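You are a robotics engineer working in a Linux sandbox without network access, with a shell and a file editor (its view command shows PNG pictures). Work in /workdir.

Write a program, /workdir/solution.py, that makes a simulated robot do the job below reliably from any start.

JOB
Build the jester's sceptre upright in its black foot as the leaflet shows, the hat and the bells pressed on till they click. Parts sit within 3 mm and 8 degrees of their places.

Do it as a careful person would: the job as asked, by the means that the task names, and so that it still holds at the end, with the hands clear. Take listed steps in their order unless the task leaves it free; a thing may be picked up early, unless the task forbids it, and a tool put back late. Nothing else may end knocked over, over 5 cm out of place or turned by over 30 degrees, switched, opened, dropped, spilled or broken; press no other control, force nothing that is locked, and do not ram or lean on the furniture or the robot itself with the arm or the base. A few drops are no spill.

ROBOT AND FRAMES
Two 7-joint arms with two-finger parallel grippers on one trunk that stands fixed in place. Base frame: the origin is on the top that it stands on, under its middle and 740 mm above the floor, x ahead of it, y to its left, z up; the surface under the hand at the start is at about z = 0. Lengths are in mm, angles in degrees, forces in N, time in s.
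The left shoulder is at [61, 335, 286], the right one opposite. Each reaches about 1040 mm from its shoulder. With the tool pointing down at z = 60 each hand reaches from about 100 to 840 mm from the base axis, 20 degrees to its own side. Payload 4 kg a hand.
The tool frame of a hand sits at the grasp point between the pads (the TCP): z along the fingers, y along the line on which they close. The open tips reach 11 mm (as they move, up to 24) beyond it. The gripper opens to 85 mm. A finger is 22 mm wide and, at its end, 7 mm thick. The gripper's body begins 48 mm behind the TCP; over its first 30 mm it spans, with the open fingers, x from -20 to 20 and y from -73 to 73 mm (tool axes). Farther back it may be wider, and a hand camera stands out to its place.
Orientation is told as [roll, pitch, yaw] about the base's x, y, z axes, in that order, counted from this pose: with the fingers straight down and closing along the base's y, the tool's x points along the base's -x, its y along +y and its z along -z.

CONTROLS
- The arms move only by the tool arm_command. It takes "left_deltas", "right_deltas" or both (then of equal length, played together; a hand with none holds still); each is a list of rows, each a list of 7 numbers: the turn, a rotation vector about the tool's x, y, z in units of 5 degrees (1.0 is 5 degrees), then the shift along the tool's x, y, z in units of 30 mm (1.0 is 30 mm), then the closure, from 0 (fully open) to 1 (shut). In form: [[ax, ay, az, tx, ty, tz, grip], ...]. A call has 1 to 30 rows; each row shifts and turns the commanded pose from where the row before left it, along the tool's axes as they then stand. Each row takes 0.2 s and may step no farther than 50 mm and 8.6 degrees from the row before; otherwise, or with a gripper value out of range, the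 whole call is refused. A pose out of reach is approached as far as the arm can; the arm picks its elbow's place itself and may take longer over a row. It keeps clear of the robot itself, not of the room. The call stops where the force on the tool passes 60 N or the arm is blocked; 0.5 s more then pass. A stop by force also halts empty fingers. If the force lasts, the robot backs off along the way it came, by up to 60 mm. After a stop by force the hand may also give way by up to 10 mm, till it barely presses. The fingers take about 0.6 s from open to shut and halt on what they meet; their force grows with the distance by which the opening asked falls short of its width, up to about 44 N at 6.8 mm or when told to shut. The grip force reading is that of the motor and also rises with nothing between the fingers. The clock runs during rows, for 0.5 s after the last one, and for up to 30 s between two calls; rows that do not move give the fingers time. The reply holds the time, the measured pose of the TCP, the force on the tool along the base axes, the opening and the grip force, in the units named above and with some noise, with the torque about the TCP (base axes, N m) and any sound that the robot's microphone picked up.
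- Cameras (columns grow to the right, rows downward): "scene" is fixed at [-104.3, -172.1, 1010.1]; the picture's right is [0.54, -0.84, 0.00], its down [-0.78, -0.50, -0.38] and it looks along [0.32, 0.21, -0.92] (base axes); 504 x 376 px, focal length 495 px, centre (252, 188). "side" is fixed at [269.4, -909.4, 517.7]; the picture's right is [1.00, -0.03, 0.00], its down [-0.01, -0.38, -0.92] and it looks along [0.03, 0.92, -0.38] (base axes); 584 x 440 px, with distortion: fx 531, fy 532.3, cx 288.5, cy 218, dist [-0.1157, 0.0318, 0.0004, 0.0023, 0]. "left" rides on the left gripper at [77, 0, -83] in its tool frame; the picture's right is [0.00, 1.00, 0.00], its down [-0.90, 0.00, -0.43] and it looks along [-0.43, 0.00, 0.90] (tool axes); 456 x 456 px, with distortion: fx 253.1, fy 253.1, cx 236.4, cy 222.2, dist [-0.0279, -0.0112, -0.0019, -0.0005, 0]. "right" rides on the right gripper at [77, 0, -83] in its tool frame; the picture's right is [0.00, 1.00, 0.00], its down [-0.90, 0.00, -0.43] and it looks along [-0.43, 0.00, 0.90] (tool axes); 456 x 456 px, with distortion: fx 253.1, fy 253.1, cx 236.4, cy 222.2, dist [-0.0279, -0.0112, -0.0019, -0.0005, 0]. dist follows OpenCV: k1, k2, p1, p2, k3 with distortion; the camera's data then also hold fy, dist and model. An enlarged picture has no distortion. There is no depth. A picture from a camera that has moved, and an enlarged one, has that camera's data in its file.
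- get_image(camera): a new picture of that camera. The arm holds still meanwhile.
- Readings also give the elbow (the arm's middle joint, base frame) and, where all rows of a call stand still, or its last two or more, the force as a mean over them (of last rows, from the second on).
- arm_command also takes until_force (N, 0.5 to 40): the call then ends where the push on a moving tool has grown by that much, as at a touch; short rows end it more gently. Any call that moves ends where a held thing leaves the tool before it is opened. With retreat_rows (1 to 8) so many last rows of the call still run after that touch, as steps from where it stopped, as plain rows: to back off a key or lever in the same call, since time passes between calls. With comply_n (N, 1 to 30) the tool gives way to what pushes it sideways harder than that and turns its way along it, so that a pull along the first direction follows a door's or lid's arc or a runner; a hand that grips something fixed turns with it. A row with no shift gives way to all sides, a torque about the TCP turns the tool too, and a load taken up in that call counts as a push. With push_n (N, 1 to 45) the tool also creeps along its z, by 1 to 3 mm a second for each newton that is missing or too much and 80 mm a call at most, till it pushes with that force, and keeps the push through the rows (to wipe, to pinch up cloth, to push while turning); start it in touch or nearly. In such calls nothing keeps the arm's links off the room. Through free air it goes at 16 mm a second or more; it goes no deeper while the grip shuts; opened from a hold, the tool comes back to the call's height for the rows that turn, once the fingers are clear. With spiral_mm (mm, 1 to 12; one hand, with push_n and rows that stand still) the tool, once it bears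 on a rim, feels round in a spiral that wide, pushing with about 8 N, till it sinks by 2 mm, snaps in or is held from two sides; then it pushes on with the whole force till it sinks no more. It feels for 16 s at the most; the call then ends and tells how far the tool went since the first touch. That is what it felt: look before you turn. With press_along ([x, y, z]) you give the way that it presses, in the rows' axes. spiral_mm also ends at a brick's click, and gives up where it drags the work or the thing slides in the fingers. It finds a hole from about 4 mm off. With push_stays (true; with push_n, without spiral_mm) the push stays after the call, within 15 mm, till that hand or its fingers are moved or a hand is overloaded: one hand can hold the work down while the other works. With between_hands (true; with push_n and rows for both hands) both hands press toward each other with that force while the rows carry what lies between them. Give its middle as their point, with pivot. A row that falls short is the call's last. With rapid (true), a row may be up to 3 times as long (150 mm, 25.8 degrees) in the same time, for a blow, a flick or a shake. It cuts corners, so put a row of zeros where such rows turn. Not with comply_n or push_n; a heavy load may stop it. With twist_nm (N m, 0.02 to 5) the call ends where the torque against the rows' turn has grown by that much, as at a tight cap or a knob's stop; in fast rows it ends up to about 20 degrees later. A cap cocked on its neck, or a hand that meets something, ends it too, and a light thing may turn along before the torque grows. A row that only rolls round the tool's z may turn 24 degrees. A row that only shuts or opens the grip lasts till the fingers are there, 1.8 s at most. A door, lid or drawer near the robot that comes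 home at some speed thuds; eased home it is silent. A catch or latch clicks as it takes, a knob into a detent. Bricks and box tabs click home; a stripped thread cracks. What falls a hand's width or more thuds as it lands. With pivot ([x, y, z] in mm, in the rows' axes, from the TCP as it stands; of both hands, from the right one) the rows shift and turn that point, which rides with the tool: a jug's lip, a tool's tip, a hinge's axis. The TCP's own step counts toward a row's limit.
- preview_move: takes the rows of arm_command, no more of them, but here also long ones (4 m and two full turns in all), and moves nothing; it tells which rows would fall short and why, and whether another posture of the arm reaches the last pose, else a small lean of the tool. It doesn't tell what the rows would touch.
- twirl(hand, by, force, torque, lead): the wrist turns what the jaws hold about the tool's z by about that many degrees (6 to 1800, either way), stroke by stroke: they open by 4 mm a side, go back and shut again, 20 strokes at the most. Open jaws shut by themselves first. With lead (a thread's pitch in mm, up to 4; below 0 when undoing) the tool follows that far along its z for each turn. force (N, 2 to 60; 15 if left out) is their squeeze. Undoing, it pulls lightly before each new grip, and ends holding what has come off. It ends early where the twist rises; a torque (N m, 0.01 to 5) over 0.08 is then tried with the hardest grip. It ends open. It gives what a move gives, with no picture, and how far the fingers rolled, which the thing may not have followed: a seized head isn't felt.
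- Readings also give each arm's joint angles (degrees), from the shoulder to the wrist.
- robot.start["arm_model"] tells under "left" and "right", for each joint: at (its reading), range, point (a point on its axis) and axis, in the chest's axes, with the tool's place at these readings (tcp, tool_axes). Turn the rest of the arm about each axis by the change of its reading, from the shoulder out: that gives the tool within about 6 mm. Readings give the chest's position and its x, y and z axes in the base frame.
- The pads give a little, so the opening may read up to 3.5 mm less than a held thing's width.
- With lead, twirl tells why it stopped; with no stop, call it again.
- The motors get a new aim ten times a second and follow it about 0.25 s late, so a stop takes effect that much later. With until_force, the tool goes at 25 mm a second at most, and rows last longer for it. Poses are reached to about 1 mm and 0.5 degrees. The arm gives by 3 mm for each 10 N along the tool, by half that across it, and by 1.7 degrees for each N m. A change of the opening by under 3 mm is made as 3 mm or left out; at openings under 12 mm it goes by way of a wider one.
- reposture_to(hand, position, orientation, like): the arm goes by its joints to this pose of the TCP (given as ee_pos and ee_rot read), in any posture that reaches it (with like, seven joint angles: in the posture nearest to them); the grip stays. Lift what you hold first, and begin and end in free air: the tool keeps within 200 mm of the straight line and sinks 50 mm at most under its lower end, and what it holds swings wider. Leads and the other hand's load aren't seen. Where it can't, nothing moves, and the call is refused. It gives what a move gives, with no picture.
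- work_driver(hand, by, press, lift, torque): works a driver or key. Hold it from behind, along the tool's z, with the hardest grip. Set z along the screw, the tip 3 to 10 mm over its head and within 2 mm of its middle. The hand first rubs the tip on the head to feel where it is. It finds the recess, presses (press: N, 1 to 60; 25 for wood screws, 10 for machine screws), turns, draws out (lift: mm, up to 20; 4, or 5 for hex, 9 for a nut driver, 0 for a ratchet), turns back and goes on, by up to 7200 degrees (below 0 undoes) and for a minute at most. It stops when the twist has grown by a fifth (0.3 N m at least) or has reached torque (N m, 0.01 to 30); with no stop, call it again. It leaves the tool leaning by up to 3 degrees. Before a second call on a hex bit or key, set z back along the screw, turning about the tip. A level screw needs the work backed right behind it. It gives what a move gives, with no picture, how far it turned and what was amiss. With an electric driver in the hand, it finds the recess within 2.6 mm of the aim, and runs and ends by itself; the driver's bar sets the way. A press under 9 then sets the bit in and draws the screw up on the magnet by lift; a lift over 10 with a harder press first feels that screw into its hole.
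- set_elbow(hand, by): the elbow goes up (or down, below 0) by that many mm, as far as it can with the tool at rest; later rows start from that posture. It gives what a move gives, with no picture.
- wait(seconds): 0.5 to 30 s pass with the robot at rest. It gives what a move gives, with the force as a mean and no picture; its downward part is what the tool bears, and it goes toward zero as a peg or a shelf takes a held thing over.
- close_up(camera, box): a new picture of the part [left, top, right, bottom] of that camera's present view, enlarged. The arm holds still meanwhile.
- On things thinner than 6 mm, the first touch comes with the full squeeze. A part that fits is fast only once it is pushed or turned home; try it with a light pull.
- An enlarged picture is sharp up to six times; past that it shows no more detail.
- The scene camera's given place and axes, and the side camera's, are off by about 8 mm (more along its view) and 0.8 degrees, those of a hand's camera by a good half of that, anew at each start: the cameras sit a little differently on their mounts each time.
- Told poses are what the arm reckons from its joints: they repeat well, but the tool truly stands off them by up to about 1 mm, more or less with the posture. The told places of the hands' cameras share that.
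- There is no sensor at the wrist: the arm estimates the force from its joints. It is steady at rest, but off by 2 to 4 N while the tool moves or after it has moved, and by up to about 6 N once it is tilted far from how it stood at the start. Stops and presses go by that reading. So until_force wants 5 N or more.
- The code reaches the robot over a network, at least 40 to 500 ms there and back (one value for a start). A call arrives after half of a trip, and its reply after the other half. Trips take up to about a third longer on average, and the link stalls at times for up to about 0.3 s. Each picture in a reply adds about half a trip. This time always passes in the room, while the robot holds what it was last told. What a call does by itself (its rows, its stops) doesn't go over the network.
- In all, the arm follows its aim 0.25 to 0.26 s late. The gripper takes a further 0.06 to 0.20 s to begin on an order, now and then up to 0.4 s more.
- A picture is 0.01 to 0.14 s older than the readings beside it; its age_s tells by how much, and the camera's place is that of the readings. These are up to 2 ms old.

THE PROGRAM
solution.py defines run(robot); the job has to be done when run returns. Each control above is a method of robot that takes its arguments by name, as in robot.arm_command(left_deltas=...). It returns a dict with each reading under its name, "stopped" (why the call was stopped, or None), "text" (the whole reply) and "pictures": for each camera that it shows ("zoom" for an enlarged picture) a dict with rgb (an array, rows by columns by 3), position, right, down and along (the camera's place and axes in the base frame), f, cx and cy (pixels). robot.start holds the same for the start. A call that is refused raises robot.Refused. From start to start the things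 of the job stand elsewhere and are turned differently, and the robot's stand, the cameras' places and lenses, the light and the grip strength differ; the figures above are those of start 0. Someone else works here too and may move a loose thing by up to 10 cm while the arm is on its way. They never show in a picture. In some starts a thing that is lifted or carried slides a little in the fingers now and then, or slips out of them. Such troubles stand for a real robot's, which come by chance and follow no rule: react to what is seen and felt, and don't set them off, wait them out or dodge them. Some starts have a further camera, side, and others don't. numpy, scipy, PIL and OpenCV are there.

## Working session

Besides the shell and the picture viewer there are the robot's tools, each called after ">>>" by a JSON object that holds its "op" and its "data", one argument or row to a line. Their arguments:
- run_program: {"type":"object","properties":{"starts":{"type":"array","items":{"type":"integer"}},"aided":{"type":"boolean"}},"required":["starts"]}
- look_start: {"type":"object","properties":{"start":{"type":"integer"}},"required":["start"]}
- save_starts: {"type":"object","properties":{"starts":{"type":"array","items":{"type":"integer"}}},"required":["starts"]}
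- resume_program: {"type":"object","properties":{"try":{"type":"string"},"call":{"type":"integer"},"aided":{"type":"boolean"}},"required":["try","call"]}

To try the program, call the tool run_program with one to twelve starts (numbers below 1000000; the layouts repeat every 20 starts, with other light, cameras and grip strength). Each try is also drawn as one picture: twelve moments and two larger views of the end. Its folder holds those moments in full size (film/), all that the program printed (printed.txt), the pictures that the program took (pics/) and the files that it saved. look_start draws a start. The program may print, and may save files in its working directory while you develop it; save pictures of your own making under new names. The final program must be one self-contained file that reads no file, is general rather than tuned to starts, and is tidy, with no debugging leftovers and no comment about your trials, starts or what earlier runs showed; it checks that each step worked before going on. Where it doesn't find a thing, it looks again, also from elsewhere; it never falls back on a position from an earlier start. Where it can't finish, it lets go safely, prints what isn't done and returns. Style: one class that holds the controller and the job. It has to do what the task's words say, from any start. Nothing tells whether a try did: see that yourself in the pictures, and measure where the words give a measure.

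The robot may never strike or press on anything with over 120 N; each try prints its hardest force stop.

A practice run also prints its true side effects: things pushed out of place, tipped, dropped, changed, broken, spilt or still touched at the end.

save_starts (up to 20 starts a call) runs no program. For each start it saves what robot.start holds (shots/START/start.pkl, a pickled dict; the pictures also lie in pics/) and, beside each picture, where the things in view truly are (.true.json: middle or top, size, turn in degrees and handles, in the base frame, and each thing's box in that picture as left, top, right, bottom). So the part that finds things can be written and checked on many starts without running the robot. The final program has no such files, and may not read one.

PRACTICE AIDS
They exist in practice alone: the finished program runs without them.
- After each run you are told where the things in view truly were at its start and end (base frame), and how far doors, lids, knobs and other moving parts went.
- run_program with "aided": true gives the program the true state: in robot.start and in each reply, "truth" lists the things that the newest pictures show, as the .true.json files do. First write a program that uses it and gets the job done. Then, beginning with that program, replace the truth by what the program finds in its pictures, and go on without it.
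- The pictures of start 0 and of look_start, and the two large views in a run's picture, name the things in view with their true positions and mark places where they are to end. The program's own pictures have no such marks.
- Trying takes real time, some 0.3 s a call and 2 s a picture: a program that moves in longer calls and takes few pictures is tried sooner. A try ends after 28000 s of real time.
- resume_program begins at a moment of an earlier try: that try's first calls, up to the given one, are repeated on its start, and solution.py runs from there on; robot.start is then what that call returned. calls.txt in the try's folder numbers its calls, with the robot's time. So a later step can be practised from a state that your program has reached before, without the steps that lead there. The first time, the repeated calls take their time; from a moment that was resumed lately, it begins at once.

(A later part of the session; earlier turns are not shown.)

```bash
cd /workdir; ls; wc -l src/*
```

```text
pics
runs
shots
solution.py
src
start0
tmp
tools
  114 src/a_head.py
  149 src/b_shapes.py
  290 src/c_motion.py
  178 src/d_vision.py
   69 src/f_job.py
  118 src/x_collect.py
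  918 total
```

```bash
cd /workdir; cat src/a_head.py src/b_shapes.py
```

```text
"""Builds the jester's sceptre in its foot.

Lengths are in mm and angles in degrees. Poses are 4 x 4 matrices in the base
frame. A part's frame sits at the middle of its underside with z along its hole
and is unturned when the part stands as the leaflet shows it: the face toward
the robot, the purple horn to the left.
"""
from types import SimpleNamespace

import cv2
import numpy as np
from scipy import ndimage
from scipy.spatial.transform import Rotation

HANDS = ("left", "right")
BEADS = ("green bead", "yellow bead", "red bead")
RUFFS = ("lilac ruff", "pink ruff")
BELLS = ("bell 1", "bell 2", "bell 3")
UP = np.array([0.0, 0.0, 1.0])
DOWN = np.diag([-1.0, 1.0, -1.0, 1.0])

BOARD_TOP = 11.0
BOARD_HALF = np.array([120.0, 290.0])
OPEN = 85.0
TRAVEL_HEIGHT = 325.0
READY = np.array([40.0, 15, 0, 95, 0, 70, 0])


def frame(position=(0, 0, 0), turn=(0, 0, 0)):
    """The pose with this position and rotation vector."""
    pose = np.eye(4)
    pose[:3, :3] = cv2.Rodrigues(np.radians(np.asarray(turn, float)))[0]
    pose[:3, 3] = position
    return pose


def upright(position=(0, 0, 0), yaw=0.0):
    return frame(position, (0, 0, yaw))


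def moved(pose, shift):
    return frame(shift) @ pose


def turned(pose, turn, pivot):
    return frame(pivot, turn) @ moved(pose, -np.asarray(pivot))


def inverse(pose):
    return np.linalg.inv(pose)


def apply(pose, points):
    return np.asarray(points, float) @ pose[:3, :3].T + pose[:3, 3]


def turn_of(pose):
    return Rotation.from_matrix(pose[..., :3, :3]).as_rotvec(degrees=True)


def length(vectors):
    return np.linalg.norm(vectors, axis=-1)


def unit(vectors):
    return vectors / np.maximum(length(vectors), 1e-9)[..., None]


def wrap(angle, period=360.0):
    return (angle + period / 2) % period - period / 2


def heading(angle):
    """Level unit vectors at these bearings."""
    angle = np.radians(angle)
    return np.stack([np.cos(angle), np.sin(angle), np.zeros_like(angle)], -1)


def bearing(vector):
    return np.degrees(np.arctan2(vector[..., 1], vector[..., 0]))


def swing_to(axis):
    """The shortest turn that takes the vertical to this axis."""
    angle = np.degrees(np.arctan2(length(axis[:2]), axis[2]))
    return heading(bearing(axis) + 90) * angle


def tilt_of(pose):
    return length(swing_to(pose[:3, 2]))


def yaw_of(pose):
    return bearing((frame(turn=-swing_to(pose[:3, 2])) @ pose)[:3, 0])


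def finger_reach(gap):
    """How far the fingertips stand beyond the TCP at this opening."""
    return np.interp(gap, [0, 26, 44, 58, 72, OPEN], [24.7, 24.6, 22.9, 20.4, 16.4, 11.5])


def gripper_boxes(gap):
    """Boxes round the fingers, the body and the cameras: (low, high) in the tool frame."""
    tip, side = finger_reach(gap), gap / 2
    finger = [[(-11, side, tip - 7), (11, side + 7.5, tip)],
              [(-11, side, tip - 38), (11, side + 16, tip - 7)],
              [(-19, side, tip - 60), (19, side + 31, tip - 36)],
              [(-20, side, -90), (20, max(66, side + 31), tip - 58)]]
    mirrored = [[(a[0], -b[1], a[2]), (b[0], -a[1], b[2])] for a, b in finger]
    body = [[(-20, -45, -78), (20, 45, -48)], [(-42, -42, -300), (42, 42, -78)],
            [(40, -20, -130), (107, 20, -75)], [(0, -46, -168), (85, 46, -135)]]
    return np.array(finger + mirrored + body, float)


def ring(z, radius, y=0.0):
    """Points and tangents along a level circle."""
    angles = np.linspace(0, 360, int(np.clip(7 * radius, 24, 110)), endpoint=False)
    return np.c_[radius * heading(angles) + (0, y, z), heading(angles + 90)]


def border(corners, z, count=10):
    """Points and tangents along a level polygon."""
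    corners = np.c_[corners, np.full(len(corners), z)]
    sides = np.roll(corners, -1, 0) - corners
    return np.concatenate([np.c_[corners + share * sides, unit(sides)] for share in np.linspace(0.12, 0.88, count)])


def star(outer, inner):
    return (np.tile([outer, inner], 8)[:, None] * heading(np.arange(16) * 22.5))[:, :2]


def square(side):
    return np.array([(1, 1), (-1, 1), (-1, -1), (1, -1)]) * side / 2


def column(low, high, radius, top_radius=None, y=0.0):
    return np.array([0, y, low]), np.array([0, y, high]), radius, top_radius or radius


def ball_ring(count, radius, z, size):
    return [(*(radius * heading(angle) + z * UP), size) for angle in np.arange(count) * 360 / count]


def shape(middle, size, balls, edges, cones=(), globes=(), prisms=(), width=None):
    """A part as cones, cut globes and prisms with its sharp edges, and balls that enclose it."""
    return SimpleNamespace(middle=middle * UP, size=size, width=width, balls=np.array(balls, float),
                           edges=np.concatenate(edges), cones=cones, globes=globes, prisms=prisms)


def ruff_shape(outer, inner):
    corners = star(outer, inner)
    return shape(3.5, 2 * outer, ball_ring(8, outer - 5, 3.5, 5) + ball_ring(6, inner - 7, 3.5, 7),
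                 [border(corners, 7), border(corners, 0), ring(7, 4.6)],
                 prisms=[(corners, 0, 7)], width=2 * outer)


def hat_shape():
    cones = [column(0, 18, 18), column(18, 30, 8, 6.5), column(30, 39, 6.5, 4.2)]
    edges = [ring(0, 18), ring(18, 18), ring(0, 3.4)]
    balls = ball_ring(8, 10, 9, 9) + [(0, 0, 28, 8)]
    for _, y, top in PEGS:
        cones += [column(top - 12, top - 6, 5, y=y), column(top - 6, top - 1, 2, y=y)]
        edges += [ring(top - 6, 5, y), ring(top - 6, 2, y)]
        balls.append((0, y, top - 7, 7))
    for side in (-1, 1):
        spine = np.array(HORN) * (side, 1, 1)
        cones += [(np.r_[0, a[:2]], np.r_[0, b[:2]], a[2], b[2]) for a, b in zip(spine, spine[1:])]
        balls += [(0, 17 * side, 25, 8), (0, 29 * side, 31, 7)]
    return shape(20, 96, balls, edges, cones, width=36)


MOUNT = frame((77, 0, -83.4), (0, -25.5, 0)) @ upright(yaw=90)
PEGS = np.array([(0, 0, 50.0), (0, 40, 46.0), (0, -40, 46.0)])
HORN = [(6, 17, 8), (22, 29, 6.3), (40, 35, 3.8)]
STICK_LENGTH = 204.0
FOOT_HEIGHT = 30.0
SOCKET_FLOOR = 10.0
SEATS = {"green bead": 90.0, "yellow bead": 106.0, "red bead": 122.0, "lilac ruff": 137.5,
         "pink ruff": 144.5, "head": 151.5, "hat": 189.5}
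SHAPES = {
    "foot": shape(25, 104, ball_ring(24, 44, 8, 9) + ball_ring(12, 28, 12, 10) + [(0, 0, 14, 20)],
                  [border(square(11), 30, 16), ring(30, 18), ring(12, 52), ring(0, 52)],
                  [column(0, 12, 52), column(12, 22, 52, 22), column(22, 30, 21, 18)]),
    "stand": shape(12, 50, ball_ring(8, 13, 12, 14), [border(square(36), 24)]),
    "stick": shape(102, 204, np.r_[np.linspace((0, 0, 7, 8), (0, 0, 85, 12), 10),
                                   np.linspace((0, 0, 95, 5), (0, 0, 200, 5), 16)],
                   [border(square(10), 1), ring(20, 9), ring(90, 11), ring(85, 11), ring(90, 4)],
                   [column(20, 85, 9), column(85, 90, 11), column(90, 189, 4), column(189, 203, 3)],
                   prisms=[(square(10), 1, 20)], width=8),
    "tip": shape(196, 20, [(0, 0, 200, 5)], [ring(189, 4), ring(202.5, 3), ring(204, 2)],
                 [column(170, 189, 4), column(189, 202.5, 3), column(202.5, 204, 3, 2)]),
    "lilac ruff": ruff_shape(29, 18.5),
    "pink ruff": ruff_shape(23, 14.7),
    "head": shape(19, 44, [(0, 0, 19, 22)], [ring(38, 4.6), ring(0, 4.6)], globes=[(19, 22, 0, 38)], width=44),
    "hat": hat_shape(),
    **dict.fromkeys(BEADS, shape(8, 26, [(0, 0, 8, 13)], [ring(z, r) for z in (0, 16) for r in (4.6, 10.2)],
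                                 globes=[(8, 13, 0, 16)], width=26)),
    **dict.fromkeys(BELLS, shape(7, 17, [(0, 0, 7, 8.5)], [ring(0, 4.8), ring(5.5, 8.4), ring(6.5, 8.5)],
                                 globes=[(7, 8.5, 0, 16)], width=17)),
}


def is_inside(part, points):
    """Which points, in the part's frame, lie within its body."""
    inside, z = np.zeros(points.shape[:-1], bool), points[..., 2]
    for a, b, first, last in part.cones:
        along, height = (points - a) @ unit(b - a), length(b - a)
        aside = length(points - a - along[..., None] * unit(b - a))
        inside |= (along > 0.05) & (along < height - 0.05) & (aside < first + (last - first) * along / height - 0.1)
    for middle, radius, low, high in part.globes:
        inside |= (length(points - middle * UP) < radius - 0.05) & (z > low + 0.05) & (z < high - 0.05)
    for corners, low, high in part.prisms:
        sector = ((bearing(points) - bearing(corners[0])) // (360 / len(corners))).astype(int) % len(corners)
        side, offset = (np.roll(corners, -1, 0) - corners)[sector], points[..., :2] - corners[sector]
        depth = (side[..., 0] * offset[..., 1] - side[..., 1] * offset[..., 0]) / length(side)
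        inside |= (depth > 0.1) & (z > low + 0.05) & (z < high - 0.05)
    return inside


def outline(part, eye):
    """Points and tangents of the edges and contours seen from this place, in the part's frame."""
    lines = [part.edges]
    for a, b, first, last in part.cones:
        axis = unit(b - a)
        aside = eye - a - (eye - a) @ axis * axis
        facing = (first + (last - first) * (eye - a) @ axis / length(b - a)) / max(length(aside), 1e-6)
        for side in (-1, 1) if abs(facing) < 0.97 else ():
            out = facing * unit(aside) + side * np.sqrt(1 - facing ** 2) * np.cross(axis, unit(aside))
            start, run = a + first * out, b - a + (last - first) * out
            count = int(np.clip(length(np.cross(run, unit(eye - a))), 1, 20))
            shares = (np.arange(count) + 0.5) / count
            lines.append(np.c_[start + np.outer(shares, run), np.tile(unit(run), (count, 1))])
    for middle, radius, low, high in part.globes:
        sight = eye - middle * UP
        forward = radius ** 2 / length(sight)
        circle, facing = ring(forward, np.sqrt(radius ** 2 - forward ** 2)), frame(middle * UP, swing_to(sight))
        circle = np.c_[apply(facing, circle[:, :3]), circle[:, 3:] @ facing[:3, :3].T]
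        lines.append(circle[(circle[:, 2] > low) & (circle[:, 2] < high)])
    lines = np.concatenate(lines)
    steps = np.r_[0.7, 1.5, np.arange(2.5, part.size, 2.0)]
    rays = lines[:, None, :3] + steps[:, None] * unit(eye - lines[:, :3])[:, None]
    return lines[~is_inside(part, rays).any(1)]


class SceptreBuilder:
    """Drives both arms and their cameras through the leaflet's steps."""

    def __init__(self, robot):
        self.robot = robot
        self.reply = robot.start
        self.arms = robot.start["arm_model"]
        self.offset = {hand: np.zeros(3) for hand in HANDS}
        self.aim = {hand: self.tool(hand) for hand in HANDS}
        self.closure = dict.fromkeys(HANDS, 0.0)
        self.cameras = {name: self.view(name, robot.start["pictures"][name]) for name in (*HANDS, "scene")}
        self.correction = {name: np.eye(4) for name in self.cameras}
        self.board = None
        self.places = {}
        self.built = []
        self.held = None
        self.at_work = None
        self.clicks = 0
```

```bash
cd /workdir; cat src/c_motion.py
```

```text
    # ---- Readings and plain moves ----

    def tool(self, hand):
        """The measured pose of the TCP, reckoned as the hand's camera reckons its own."""
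        turn = Rotation.from_euler("xyz", self.reply[hand + "_ee_rot"], degrees=True)
        return frame(self.reply[hand + "_ee_pos"] + self.offset[hand], turn.as_rotvec(degrees=True)) @ DOWN

    def gap(self, hand):
        return self.reply[hand + "_finger_gap"]

    def force(self, hand):
        return np.array(self.reply[hand + "_wrist_force"])

    def joints(self, hand):
        return np.array(self.reply[hand + "_joint angles"])

    def note(self, reply):
        """Keeps a reply's readings and counts the clicks that it reports."""
        self.reply = reply
        for line in reply["text"].splitlines():
            if line.startswith("heard") and ("snap" in line or "click" in line):
                self.clicks += 1

    def rows(self, hand, poses):
        steps = [inverse(a) @ b for a, b in zip([self.aim[hand], *poses], poses)]
        return [[*map(float, turn_of(step) / 5), *map(float, step[:3, 3] / 30), self.closure[hand]]
                for step in steps]

    def play(self, hand, poses, **options):
        """Takes the tool through closely spaced poses; False if it was stopped on the way."""
        for first in range(0, len(poses), 30):
            batch = poses[first:first + 30]
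            self.note(self.robot.arm_command(**{hand + "_deltas": self.rows(hand, batch)}, **options))
            stopped = bool(self.reply["stopped"]) or "out of reach" in self.reply["text"]
            miss = inverse(batch[-1]) @ self.tool(hand)
            astray = length(miss[:3, 3]) > 1.8 or length(turn_of(miss)) > 0.9
            self.aim[hand] = self.tool(hand) if stopped or astray else batch[-1]
            if stopped:
                return False
        return True

    def slide(self, hand, goal, step=15.0, **options):
        """Moves straight to a pose; False if it was stopped on the way."""
        start = self.aim[hand]
        change = inverse(start) @ goal
        shift, turn = change[:3, 3], turn_of(change)
        count = int(max(length(shift) / step, length(turn) / 6)) + 1
        poses = [start @ frame(shift * share, turn * share) for share in np.arange(1, count + 1) / count]
        return self.play(hand, poses + [goal], **options)

    def settle(self, hand, goal, within=0.35):
        """Works the measured pose close to the goal against the joints' friction."""
        for _ in range(6):
            now = self.tool(hand)
            shift, turn = goal[:3, 3] - now[:3, 3], turn_of(goal @ inverse(now))
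            point = self.held.grasp[:3, 3] if self.holds(hand) else (0, 0, 20)
            miss = (apply(goal, point) - apply(now, point)) * (1, 1, 0.5)
            if length(miss) < within and length(turn) < 0.6:
                break
            turn = turn * 0.6 * (length(turn) > 0.3)
            shift = apply(goal, point) - apply(turned(now, turn, now[:3, 3]), point)
            self.slide(hand, moved(turned(self.aim[hand], turn, now[:3, 3]), 0.7 * shift))
        self.aim[hand] = goal

    def set_jaws(self, hand, gap):
        closure = float(np.clip(1 - gap / OPEN, 0, 1))
        if abs(closure - self.closure[hand]) > 0.005:
            self.closure[hand] = closure
            self.play(hand, [self.aim[hand]] * 2)

    def holds(self, hand):
        return self.held is not None and self.held.hand == hand

    # ---- What the arms can reach and what they would touch ----

    def kinematics(self, hand, angles):
        """Tool poses, joint places and joint axes for rows of joint angles."""
        model = self.arms[hand]
        chain = np.tile(frame(self.reply["chest position"]), (len(angles), 1, 1))
        places, axes = [], []
        for point, axis, zero, angle in zip(model["point"], model["axis"], model["at"], angles.T):
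            places.append(chain[:, :3, :3] @ point + chain[:, :3, 3])
            axes.append(chain[:, :3, :3] @ axis)
            link = np.tile(np.eye(4), (len(angles), 1, 1))
            link[:, :3, :3] = Rotation.from_rotvec(np.outer(angle - zero, axis), degrees=True).as_matrix()
            link[:, :3, 3] = point - link[:, :3, :3] @ point
            chain = chain @ link
        tool = frame(model["tcp"])
        tool[:3, :3] = np.transpose(model["tool_axes"])
        return chain @ tool, np.stack(places, 1), np.stack(axes, 1)

    def stand(self, hand):
        """Where the arm's first axis meets the table."""
        return np.array(self.arms[hand]["point"][0]) * (1, 1, 0)

    def to_polar(self, hand, pose):
        """A tool pose as radius and bearing from the arm's stand, height, swing and yaw."""
        offset, flipped = pose[:3, 3] - self.stand(hand), pose @ DOWN
        return np.array([length(offset[:2]), bearing(offset), offset[2],
                         *swing_to(flipped[:3, 2])[:2], yaw_of(flipped)])

    def from_polar(self, hand, polar):
        poses = np.tile(np.eye(4), (len(polar), 1, 1))
        swing = Rotation.from_rotvec(polar[:, 3:] * (1, 1, 0), degrees=True)
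        poses[:, :3, :3] = (swing * Rotation.from_rotvec(polar[:, 3:] * UP, degrees=True)).as_matrix()
        poses[:, :3, 3] = self.stand(hand) + polar[:, :1] * heading(polar[:, 1]) + polar[:, 2:3] * UP
        return poses @ DOWN

    def rehearse(self, hand, angles, paths):
        """Follows polar paths with the least joint motion, as the arm does.

        Gives each path's strain (0 is easy, over 100 is out of reach) and its joint places.
        """
        angles = np.tile(angles, (len(paths), 1))
        low, high = np.transpose(self.arms[hand]["range"])
        comfort = np.array([30, 20, 30, 8, 30, 20, 35])
        strain, trace = np.zeros(len(paths)), []
        for polar in np.swapaxes(paths, 0, 1):
            goal = self.from_polar(hand, polar)
            for _ in range(3):
                pose, places, axes = self.kinematics(hand, angles)
                miss = np.c_[(goal - pose)[:, :3, 3] / 300, np.radians(turn_of(goal @ inverse(pose)))]
                moves = np.concatenate([np.cross(axes, pose[:, None, :3, 3] - places) / 300, axes], 2)
                weights = np.linalg.solve(np.swapaxes(moves, 1, 2) @ moves + 1e-3 * np.eye(6), miss[..., None])
                angles = angles + np.clip(np.degrees(moves @ weights)[..., 0], -25, 25)
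            room = np.minimum(angles - low, high - angles)
            now = 60 * np.sum(np.maximum(1 - room / comfort, 0) ** 2, 1)
            now += 60 * np.maximum(1 - np.abs(angles[:, 5]) / 20, 0) + np.maximum(35 - angles[:, 3], 0)
            strain = np.maximum(strain, now * min(len(trace) / 4, 1) ** 2
                                + 1000 * ((length(miss) > 0.02) | (room.min(1) < -0.5)))
            trace.append(places)
        return (strain + now) / 2, np.stack(trace, 1)

    def strain(self, hand, poses):
        """How hard each pose is to reach from the arm's usual posture, its links' room counted."""
        start = self.to_polar(hand, self.kinematics(hand, READY[None])[0][0])
        goals = np.array([self.to_polar(hand, pose) for pose in poses])
        goals[:, 5] = start[5] + wrap(goals[:, 5] - start[5])
        other_way = goals.copy()
        other_way[:, 5] -= 360 * np.sign(goals[:, 5] - start[5])
        shares = np.linspace(0, 1, 13)[1:, None]
        paths = start + shares * (np.r_[goals, other_way] - start)[:, None]
        strain, places = self.rehearse(hand, READY, paths)
        strain += 4 * np.maximum(30 - self.link_room(places[:, -1], self.obstacles(hand)), 0)
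        return strain.reshape(2, -1).min(0)

    def obstacles(self, hand, ignore=()):
        """Balls (x, y, z, radius) round the parts, the camera pole and the other arm."""
        balls = [[(10, 0, 50, 65), (20, 0, 95, 55)], np.linspace((10, 0, 120, 35), (-120, 0, 600, 35), 14)]
        for name, pose in self.places.items():
            if name not in ignore and not (self.held and self.held.name == name):
                balls.append(self.balls(name, pose))
        other = HANDS[hand == "left"]
        tool, places, _ = self.kinematics(other, self.joints(other)[None])
        corners = [self.stand(other), *places[0, [1, 3, 5]], apply(tool[0], (0, 0, -50))]
        for a, b in zip(corners, corners[1:]):
            balls.append(np.linspace([*a, 55], [*b, 55], 10))
        balls.append(np.linspace([*self.stand(hand), 50], [*self.stand(hand) + 300 * UP, 55], 8))
        return np.concatenate(balls)

    def balls(self, name, pose):
        balls = SHAPES[name].balls
        return np.c_[apply(pose, balls[:, :3]), balls[:, 3]]

    def surroundings_room(self, points):
        """Distance from the leaflet leaning behind the board and from what stands beside it."""
        x, y, z = np.moveaxis(points - self.board, -1, 0)
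        behind = np.minimum((BOARD_HALF[0] + 20 + 0.67 * z - x) * 0.83, BOARD_HALF[0] + 235 - x)
        beside = np.maximum(BOARD_HALF[1] + 40 - np.abs(y), z - np.where(x > 90, 115, 50))
        return np.minimum(behind, beside)

    def link_room(self, places, balls):
        """Free room round the forearm and wrist, for rows of joint places."""
        points = np.concatenate([np.linspace(places[:, 3], places[:, 5], 8, axis=1),
                                 np.linspace(places[:, 5], places[:, 6], 5, axis=1)], 1)
        room = (length(points[:, :, None] - balls[:, :3]) - balls[:, 3]).min(2)
        return np.minimum(room, np.minimum(self.surroundings_room(points), points[..., 2])).min(1) - 48

    def hand_room(self, pose, gap, balls):
        """Free room round the gripper; its bulky parts count as 4 mm larger."""
        boxes = gripper_boxes(gap)
        local = apply(inverse(pose), balls[:, :3])[:, None]
        outside = np.maximum(boxes[:, 0] - local, local - boxes[:, 1])
        room = length(np.maximum(outside, 0)) + np.minimum(outside.max(2), 0) - balls[:, 3:]
        picks = np.indices((2, 2, 2)).reshape(3, -1).T
        corners = apply(pose, boxes[:, picks, np.arange(3)])
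        bulky = boxes[:, 1, 0] > 11
        return min((room - 4 * bulky).min(), self.surroundings_room(corners).min(),
                   corners[bulky, :, 2].min() - BOARD_TOP)

    def load_room(self, pose, balls):
        """Free room round the part that the tool carries."""
        load = self.balls(self.held.name, pose @ self.held.grasp)[:, None]
        return (length(load[..., :3] - balls[:, :3]) - load[..., 3] - balls[:, 3]).min()

    # ---- Moves through free air ----

    def routes(self, hand, goal):
        """Polar paths to a pose: direct or over the top, turning either way round."""
        start, end = self.to_polar(hand, self.aim[hand]), self.to_polar(hand, goal)
        near = start[5] + wrap(end[5] - start[5])
        routes = []
        for end[5] in (near, near - 360 * np.sign(near - start[5])):
            routes.append([start, end.copy()])
            for height in (0, 170, TRAVEL_HEIGHT, TRAVEL_HEIGHT + 60):
                first, last = start.copy(), end.copy()
                first[2] = last[2] = max(height, start[2], end[2])
                reach = np.sqrt(max(705 ** 2 - (first[2] + 25) ** 2, 400 ** 2))
                first[0], last[0] = min(first[0], reach), min(last[0], reach)
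                routes.append([start, first, last, end.copy()])
                for middle in (np.r_[first[:3], last[3:]], np.r_[last[:3], first[3:]],
                               np.r_[last[:3], 0, 0, last[5]], np.r_[first[:3], 0, 0, first[5]]):
                    routes.append([start, first, middle, last, end.copy()])
        return [self.pace(route) for route in routes]

    @staticmethod
    def pace(corners):
        """Splits a polar route into rows that start and end gently."""
        path = []
        for a, b in zip(corners, corners[1:]):
            change = b - a
            way = length(change[:3] * (1, np.radians(max(a[0], b[0])), 1))
            rows = max(way / 42, (length(change[3:5]) + abs(change[5])) / 8)
            if rows > 1e-3:
                speeds = np.r_[0.4, np.ones(int(np.ceil(max(rows - 0.8, 0)))), 0.4]
                path.extend(a + np.outer(np.cumsum(speeds) / speeds.sum(), change))
        return np.array(path + [corners[-1]])

    def find_route(self, hand, goal):
        """The shortest easy route that keeps clear of everything, as poses; None if there is none."""
        paths = self.routes(hand, goal)
        coarse = np.array([path[np.linspace(0, len(path) - 1, 30).round().astype(int)] for path in paths])
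        strain, places = self.rehearse(hand, self.joints(hand), coarse)
        balls, gap = self.obstacles(hand), self.gap(hand)

        def room(pose):
            free = self.hand_room(pose, gap, balls)
            return min(free, self.load_room(pose, balls)) if self.holds(hand) else free

        ends = [(pose[:3, 3], room(pose) - 1.5) for pose in (self.aim[hand], goal)]

        def clear(pose):
            return room(pose) >= min(14, *(free + 0.03 * length(pose[:2, 3] - end[:2]) for end, free in ends))

        for index in np.argsort(strain + [len(path) for path in paths], kind="stable"):
            if strain[index] > 100 or self.link_room(places[index, 2:], balls).min() < 5:
                continue
            path = np.r_[[self.to_polar(hand, self.aim[hand])], paths[index]]
            poses = list(self.from_polar(hand, path[1:]))
            if all(map(clear, [*poses, *self.from_polar(hand, (path[1:] + path[:-1]) / 2)])):
                rows = self.rows(hand, list(self.from_polar(hand, coarse[index])))
                if strain[index] < 2 or "short" not in self.robot.preview_move(**{hand + "_deltas": rows})["text"]:
                    return poses
        return None

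    def travel(self, hand, goal):
        """Takes the tool to a pose in free air, the other arm out of the way."""
        other = HANDS[hand == "left"]
        if self.at_work == other:
            self.park(other)
        self.at_work = hand
        poses = self.find_route(hand, goal)
        if poses is None:
            self.park(hand)
            self.at_work = hand
            poses = self.find_route(hand, goal)
        if poses is None:
            raise RuntimeError(f"the {hand} hand finds no clear way")
        if not self.play(hand, poses):
            raise RuntimeError(f"the {hand} hand was stopped on its way")

    def park(self, hand):
        """Swings the arm out to its own side and restores its usual posture there."""
        side = 1 if hand == "left" else -1
        position = self.stand(hand) + 370 * heading(55.0 * side) + (TRAVEL_HEIGHT + 30) * UP
        yaw = yaw_of(self.aim[hand] @ DOWN) - bearing(self.aim[hand][:3, 3] - self.stand(hand))
        for turn in (np.clip(yaw % 360, 70, 290), 180, 90, 270):
            goal = upright(position, 55 * side + turn) @ DOWN
            poses = self.find_route(hand, goal)
            if poses is not None:
                break
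        if poses is None or not self.play(hand, poses):
            raise RuntimeError(f"the {hand} hand cannot draw back")
        self.at_work = None
        posture = np.array([-55.0, 10, 0, 90, 0, 80, side * (180 - turn)])
        if np.abs(self.joints(hand) - posture).max() > 30:
            self.note(self.robot.reposture_to(hand=hand, position=position.tolist(), like=posture.tolist(),
                                              orientation=[0.0, 0.0, float(wrap(55 * side + turn))]))
            self.aim[hand] = self.tool(hand)
```

```bash
cd /workdir; cat src/d_vision.py src/f_job.py
```

```text
    # ---- Pictures ----

    def view(self, camera, picture):
        """A picture with its camera's told pose and lens, and the tool's pose at that moment."""
        pose = frame(picture["position"])
        axes = np.transpose([picture[key] for key in ("right", "down", "along")])
        pose[:3, :3] = Rotation.from_matrix(axes).as_matrix()
        tool = pose @ inverse(MOUNT)
        if camera in HANDS:
            change = (tool - self.tool(camera))[:3, 3]
            self.offset[camera] += change
            self.aim[camera] = moved(self.aim[camera], change)
        return SimpleNamespace(
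            camera=camera, rgb=picture["rgb"], pose=pose, tool=tool, slopes=None,
            gap=self.gap(camera) if camera in HANDS else None,
            focal=np.array([picture["f"], picture.get("fy", picture["f"])]),
            centre=np.array([picture["cx"], picture["cy"]]) - 0.5,
            lens=np.array(picture.get("dist", np.zeros(5))), size=np.array(picture["rgb"].shape[1::-1]))

    def eye(self, view):
        """The camera's pose as calibrated."""
        return view.pose @ self.correction[view.camera]

    def project(self, view, points, eye=None):
        local = apply(inverse(self.eye(view) if eye is None else eye), points)
        x, y = np.moveaxis(np.clip(local[..., :2] / np.maximum(local[..., 2:], 1), -1.3, 1.3), -1, 0)
        k1, k2, p1, p2, k3 = view.lens
        r2 = x * x + y * y
        radial = 1 + r2 * (k1 + r2 * (k2 + r2 * k3))
        return np.stack([x * radial + 2 * p1 * x * y + p2 * (r2 + 2 * x * x),
                         y * radial + 2 * p2 * x * y + p1 * (r2 + 2 * y * y)], -1) * view.focal + view.centre

    def in_sight(self, view, points, margin=3):
        """Which points are in the picture and not behind the camera's own gripper."""
        pixels = self.project(view, points)
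        seen = np.all((pixels > margin) & (pixels < view.size - 1 - margin), -1)
        if view.camera in HANDS:
            origin = apply(inverse(view.tool), self.eye(view)[:3, 3])
            rays = apply(inverse(view.tool), points) - origin + 1e-9
            for low, high in gripper_boxes(view.gap)[:9]:
                a, b = (low - 0.5 - origin) / rays, (high + 0.5 - origin) / rays
                enter, leave = np.minimum(a, b).max(-1), np.maximum(a, b).min(-1)
                seen &= (enter > leave) | (enter > 1) | (leave < 0)
        return seen

    def picture(self, camera):
        picture = self.robot.get_image(camera=camera)["pictures"][camera]
        return self.view(camera, picture)

    def close_up(self, camera, points, margin):
        """An enlarged picture of these points with so many mm round them."""
        whole, points = self.cameras[camera], np.atleast_2d(points)
        eye = (self.tool(camera) @ MOUNT if camera in HANDS else whole.pose) @ self.correction[camera]
        pixels = self.project(whole, points, eye)
        half = np.ptp(pixels, axis=0).max() / 2 + margin * whole.focal[0] / apply(inverse(eye), points)[:, 2].min()
        half = np.clip(half, whole.size.min() / 12, whole.size.min() / 2 - 1)
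        middle = np.clip((pixels.min(0) + pixels.max(0)) / 2, half, whole.size - half)
        reply = self.robot.close_up(camera=camera, box=[int(v) for v in (*(middle - half), *(middle + half))])
        return self.view(camera, reply["pictures"]["zoom"])

    def picture_of(self, camera, name, pose, margin=12):
        balls = self.balls(name, pose)
        return self.close_up(camera, balls[:, :3], balls[:, 3].max() + margin)

    def look_from(self, hand, eye, point, like=None):
        """Brings a hand's camera to a place from which it sees the point clear of the fingers."""
        mount = MOUNT @ self.correction[hand]
        start = yaw_of((self.aim[hand] if like is None else like) @ DOWN)
        balls, poses, costs = self.obstacles(hand), [], []
        for lean in (0, 15, -15):
            for turn in range(-180, 180, 15):
                pose = frame(turn=lean * heading(bearing(eye - self.stand(hand)) - 90)) @ upright(yaw=start + turn) @ DOWN
                pose = moved(pose, eye - (pose @ mount)[:3, 3])
                local = apply(inverse(pose @ mount), point)
                room = self.hand_room(pose, self.gap(hand), balls)
                if self.holds(hand):
                    room = min(room, self.load_room(pose, balls))
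                if abs(local[0]) < 0.6 * local[2] and -0.62 < local[1] / local[2] < 0.06 and room > 8:
                    poses.append(pose)
                    costs.append(abs(turn) / 10 + abs(lean) * 2 + max(20 - room, 0))
        if not poses:
            raise RuntimeError(f"the {hand} hand has no room to look")
        self.travel(hand, poses[np.argmin(costs + self.strain(hand, poses))])

    # ---- Fitting a part's outline to pictures ----

    @staticmethod
    def slopes(view):
        """The picture's colour gradients as a structure tensor (xx, yy, xy)."""
        if view.slopes is None:
            rgb = view.rgb.astype(np.float32)
            lab = cv2.cvtColor(rgb / max(np.percentile(rgb, 97) * 1.3, 150, rgb.max()), cv2.COLOR_RGB2Lab)
            lab = cv2.GaussianBlur(lab * np.float32([1, 1.6, 1.6]), (0, 0), 1.1)
            dx, dy = (cv2.Sobel(lab, cv2.CV_32F, 1 - k, k, scale=1 / 8) for k in (0, 1))
            view.slopes = np.dstack([(dx * dx).sum(2), (dy * dy).sum(2), (dx * dy).sum(2)])
        return view.slopes

    def trace(self, view, name, pose):
        """The part's visible outline: points in its own frame, their pixels and the normals there."""
        lines = outline(SHAPES[name], apply(inverse(pose), self.eye(view)[:3, 3]))
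        lines = lines[self.in_sight(view, apply(pose, lines[:, :3]))]
        pixels = self.project(view, apply(pose, lines[:, :3]))
        along = unit(self.project(view, apply(pose, lines[:, :3] + 0.1 * lines[:, 3:])) - pixels)
        return lines[:, :3], pixels, along[:, ::-1] * (1, -1)

    def best_shift(self, view, pixels, normals, reach):
        """The shift in pixels that lays an outline on the most edges that run its way."""
        xx, yy, xy = np.moveaxis(cv2.GaussianBlur(self.slopes(view), (0, 0), 1.0), 2, 0)
        grain = cv2.GaussianBlur(np.dstack([xx - yy, 2 * xy]) / (xx + yy + 1.0)[..., None], (0, 0), 1.5)
        steps = np.arange(-int(reach / 2), int(reach / 2) + 1) * 2
        shifts = np.stack(np.meshgrid(steps, steps), -1).reshape(-1, 2)
        found = cv2.remap(grain, np.float32(shifts[:, None] + pixels), None, cv2.INTER_NEAREST)
        wanted = np.c_[normals[:, 0] ** 2 - normals[:, 1] ** 2, 2 * normals.prod(1)]
        return shifts[np.argmax((found * wanted).sum((1, 2)) * (1 - 0.1 * (length(shifts) / reach) ** 2))]

    def nearest_edges(self, view, pixels, normals, reach):
        """How far along its normal each outline point finds an edge, and how clear that is (0 to 1)."""
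        steps = np.arange(-reach - 1, reach + 2)
        spots = np.float32(pixels[:, None] + steps[:, None] * normals[:, None])
        xx, yy, xy = np.moveaxis(cv2.remap(self.slopes(view), spots, None, cv2.INTER_LINEAR), 2, 0)
        nx, ny = normals.T[..., None]
        across = nx * nx * xx + ny * ny * yy + 2 * nx * ny * xy
        strength = np.sqrt(np.maximum(across - 2 * (xx + yy - across), 0))
        before, here, after = strength[:, :-2], strength[:, 1:-1], strength[:, 2:]
        clarity = here ** 2 / (here ** 2 + 1.0) * (here > before) * (here >= after)
        offset = steps[1:-1] + 0.5 * (after - before) / np.maximum(2 * here - before - after, 1e-6)
        best = np.argmax(clarity * np.exp(-0.5 * (steps[1:-1] / reach) ** 2), 1)
        pick = np.arange(len(pixels)), best
        return np.clip(offset[pick], -reach, reach), clarity[pick]

    def align(self, name, pose, views, play, slack=8.0, camera_play=None):
        """Fits a part's pose to its edges in the views; gives it with the share of its outline found.

        play is how far the pose may be off: x, y, z and turns about these axes. With camera_play
        the camera's correction is fitted too. slack is how far to search, in mm.
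        """
        camera, middle = views[0].camera, SHAPES[name].middle
        spread = np.maximum(np.r_[play, camera_play or []], 1e-4)
        state, start, correction, score = np.zeros(len(spread)), pose, self.correction[camera], 0.0

        def unpack(values):
            values = values * spread
            self.correction[camera] = correction @ frame(values[6:9], values[9:]) if camera_play else correction
            return moved(turned(start, values[3:6], apply(start, middle)), values[:3])

        def misses(values):
            placed = unpack(values)
            return np.concatenate([((self.project(view, apply(placed, points)) - goals) * normals).sum(1)
                                   for view, points, goals, normals, _ in matches])

        for reach in (0, 10, 6, 4, 3, 2):
            matches = []
            for view in views:
                points, pixels, normals = self.trace(view, name, pose)
                if len(points) < 10:
                    continue
                if reach:
                    offsets, clarity = self.nearest_edges(view, pixels, normals, reach)
                    goals = pixels + offsets[:, None] * normals
                else:
                    scale = view.focal[0] / length(apply(pose, middle) - self.eye(view)[:3, 3])
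                    goals = pixels + self.best_shift(view, pixels, normals, np.clip(slack * scale, 2, 150))
                    clarity = np.ones(len(points))
                matches.append((view, points, goals, normals, clarity))
            if not matches:
                return start, 0.0
            clarity = np.concatenate([match[4] for match in matches])
            for _ in range(4):
                miss = misses(state)
                nudges = np.diag(0.01 / spread)
                slope = np.transpose([(misses(state + nudge) - miss) / nudge.max() for nudge in nudges])
                weight = 0.1 * clarity / (1 + (miss / (0.4 * reach or 100)) ** 2) ** 2 / (reach or 20) * 2
                state -= np.linalg.solve(slope.T * weight @ slope + np.eye(len(state)),
                                         slope.T @ (weight * miss) + state)
            score = np.mean((clarity > 0.25) & (np.abs(misses(state)) < 1.3))
            pose = unpack(state)
        return pose, score

    # ---- Choosing how to hold a part ----

    def grips(self, name, pose):
        """Tool poses that take the part where it rests, each with a cost."""
        part = SHAPES[name]
        reach, middle = finger_reach(part.width), apply(pose, part.middle)
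        if name == "stick":
            return [(upright(apply(pose, 172 * UP), yaw) @ DOWN, 0) for yaw in yaw_of(pose) + np.arange(0, 360, 90)]
        if name == "hat" and tilt_of(pose) > 45:
            side = np.sign(pose[2, 0])
            return [(pose @ frame(8 * UP, (0, side * (90 - slant), 0)) @ upright((reach - 6) * UP, yaw) @ DOWN,
                     abs(slant - 10) / 2) for slant in (-23, -10, 0, 10, 20) for yaw in (0, 180)]
        step = 180 if name == "hat" else 45 if name in RUFFS else 15
        lowest = pose[2, 3] + {"head": 9, "hat": 3}.get(name, -4 if name in RUFFS else 1.8)
        grips = []
        for yaw in yaw_of(pose) + 90 + np.arange(0, 360, step):
            for lean in (0, 7, -7, 14, -14):
                tips = (middle[2] - lowest - 9 * np.sin(np.radians(abs(lean)))) / np.cos(np.radians(lean))
                grips.append((upright(middle, yaw) @ frame(turn=(0, lean, 0)) @ frame((reach - tips) * UP) @ DOWN,
                              2.5 * abs(lean)))
        return grips

    def seat(self, name):
        """Where the part belongs."""
        if name == "stick":
            return upright(apply(self.places["foot"], SOCKET_FLOOR * UP), yaw_of(self.places["foot"]))
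        if name in BELLS:
            peg = PEGS[sum(bell in self.built for bell in BELLS)]
            return upright(apply(self.places["hat"], peg - 5.5 * UP))
        return upright(apply(self.places["stick"], SEATS[name] * UP), yaw_of(self.places["foot"]))

    def opening(self, name):
        return 30.0 if name == "stick" else SHAPES[name].width + 11.0

    def plan(self, name, hands=HANDS):
        """The easiest hand, grip and turn on the sceptre for a part."""
        pose, seat, gap = self.places[name], self.seat(name), self.opening(name)
        free_turn = name in BEADS + BELLS or tilt_of(pose) > 45
        best = None
        for hand in hands:
            balls = self.obstacles(hand, [name])
            grips = [(grip, cost + 4 * max(9 - room, 0)) for grip, cost in self.grips(name, pose)
                     if (room := self.hand_room(grip, gap, balls)) > 0.5
                     and self.hand_room(grip @ frame(-50 * UP), gap, balls) > 3]
            if not grips:
                continue
            costs = [cost for _, cost in grips] + self.strain(hand, [grip for grip, _ in grips])
            balls = self.obstacles(hand, [name, "stick", "head", "hat", *BEADS, *RUFFS])
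            options = []
            for index in np.argsort(costs)[:3 if name in BEADS + BELLS else 24]:
                grip = grips[index][0]
                first = -yaw_of(inverse(pose) @ grip @ DOWN)
                for turn in first + np.arange(0, 360, 15) if free_turn else [0]:
                    goal = seat @ upright(yaw=turn) @ inverse(pose) @ grip
                    room = self.hand_room(goal, gap, balls)
                    if room > 3:
                        options.append((costs[index] + 3 * max(18 - room, 0), grip, turn, moved(goal, 50 * UP)))
            if not options:
                continue
            costs = [option[0] for option in options] + self.strain(hand, [option[3] for option in options])
            costs += [length(turn_of(goal @ inverse(grip))) / 40 for _, grip, _, goal in options]
            costs += 6 * (hand != self.at_work)
            if best is None or costs.min() < best.cost:
                _, grip, turn, goal = options[np.argmin(costs)]
                best = SimpleNamespace(cost=costs.min(), hand=hand, grip=grip, turn=turn, goal=goal)
        if best is None or best.cost > 200:
            raise RuntimeError(f"no hand can take the {name} where it is")
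        return best
```

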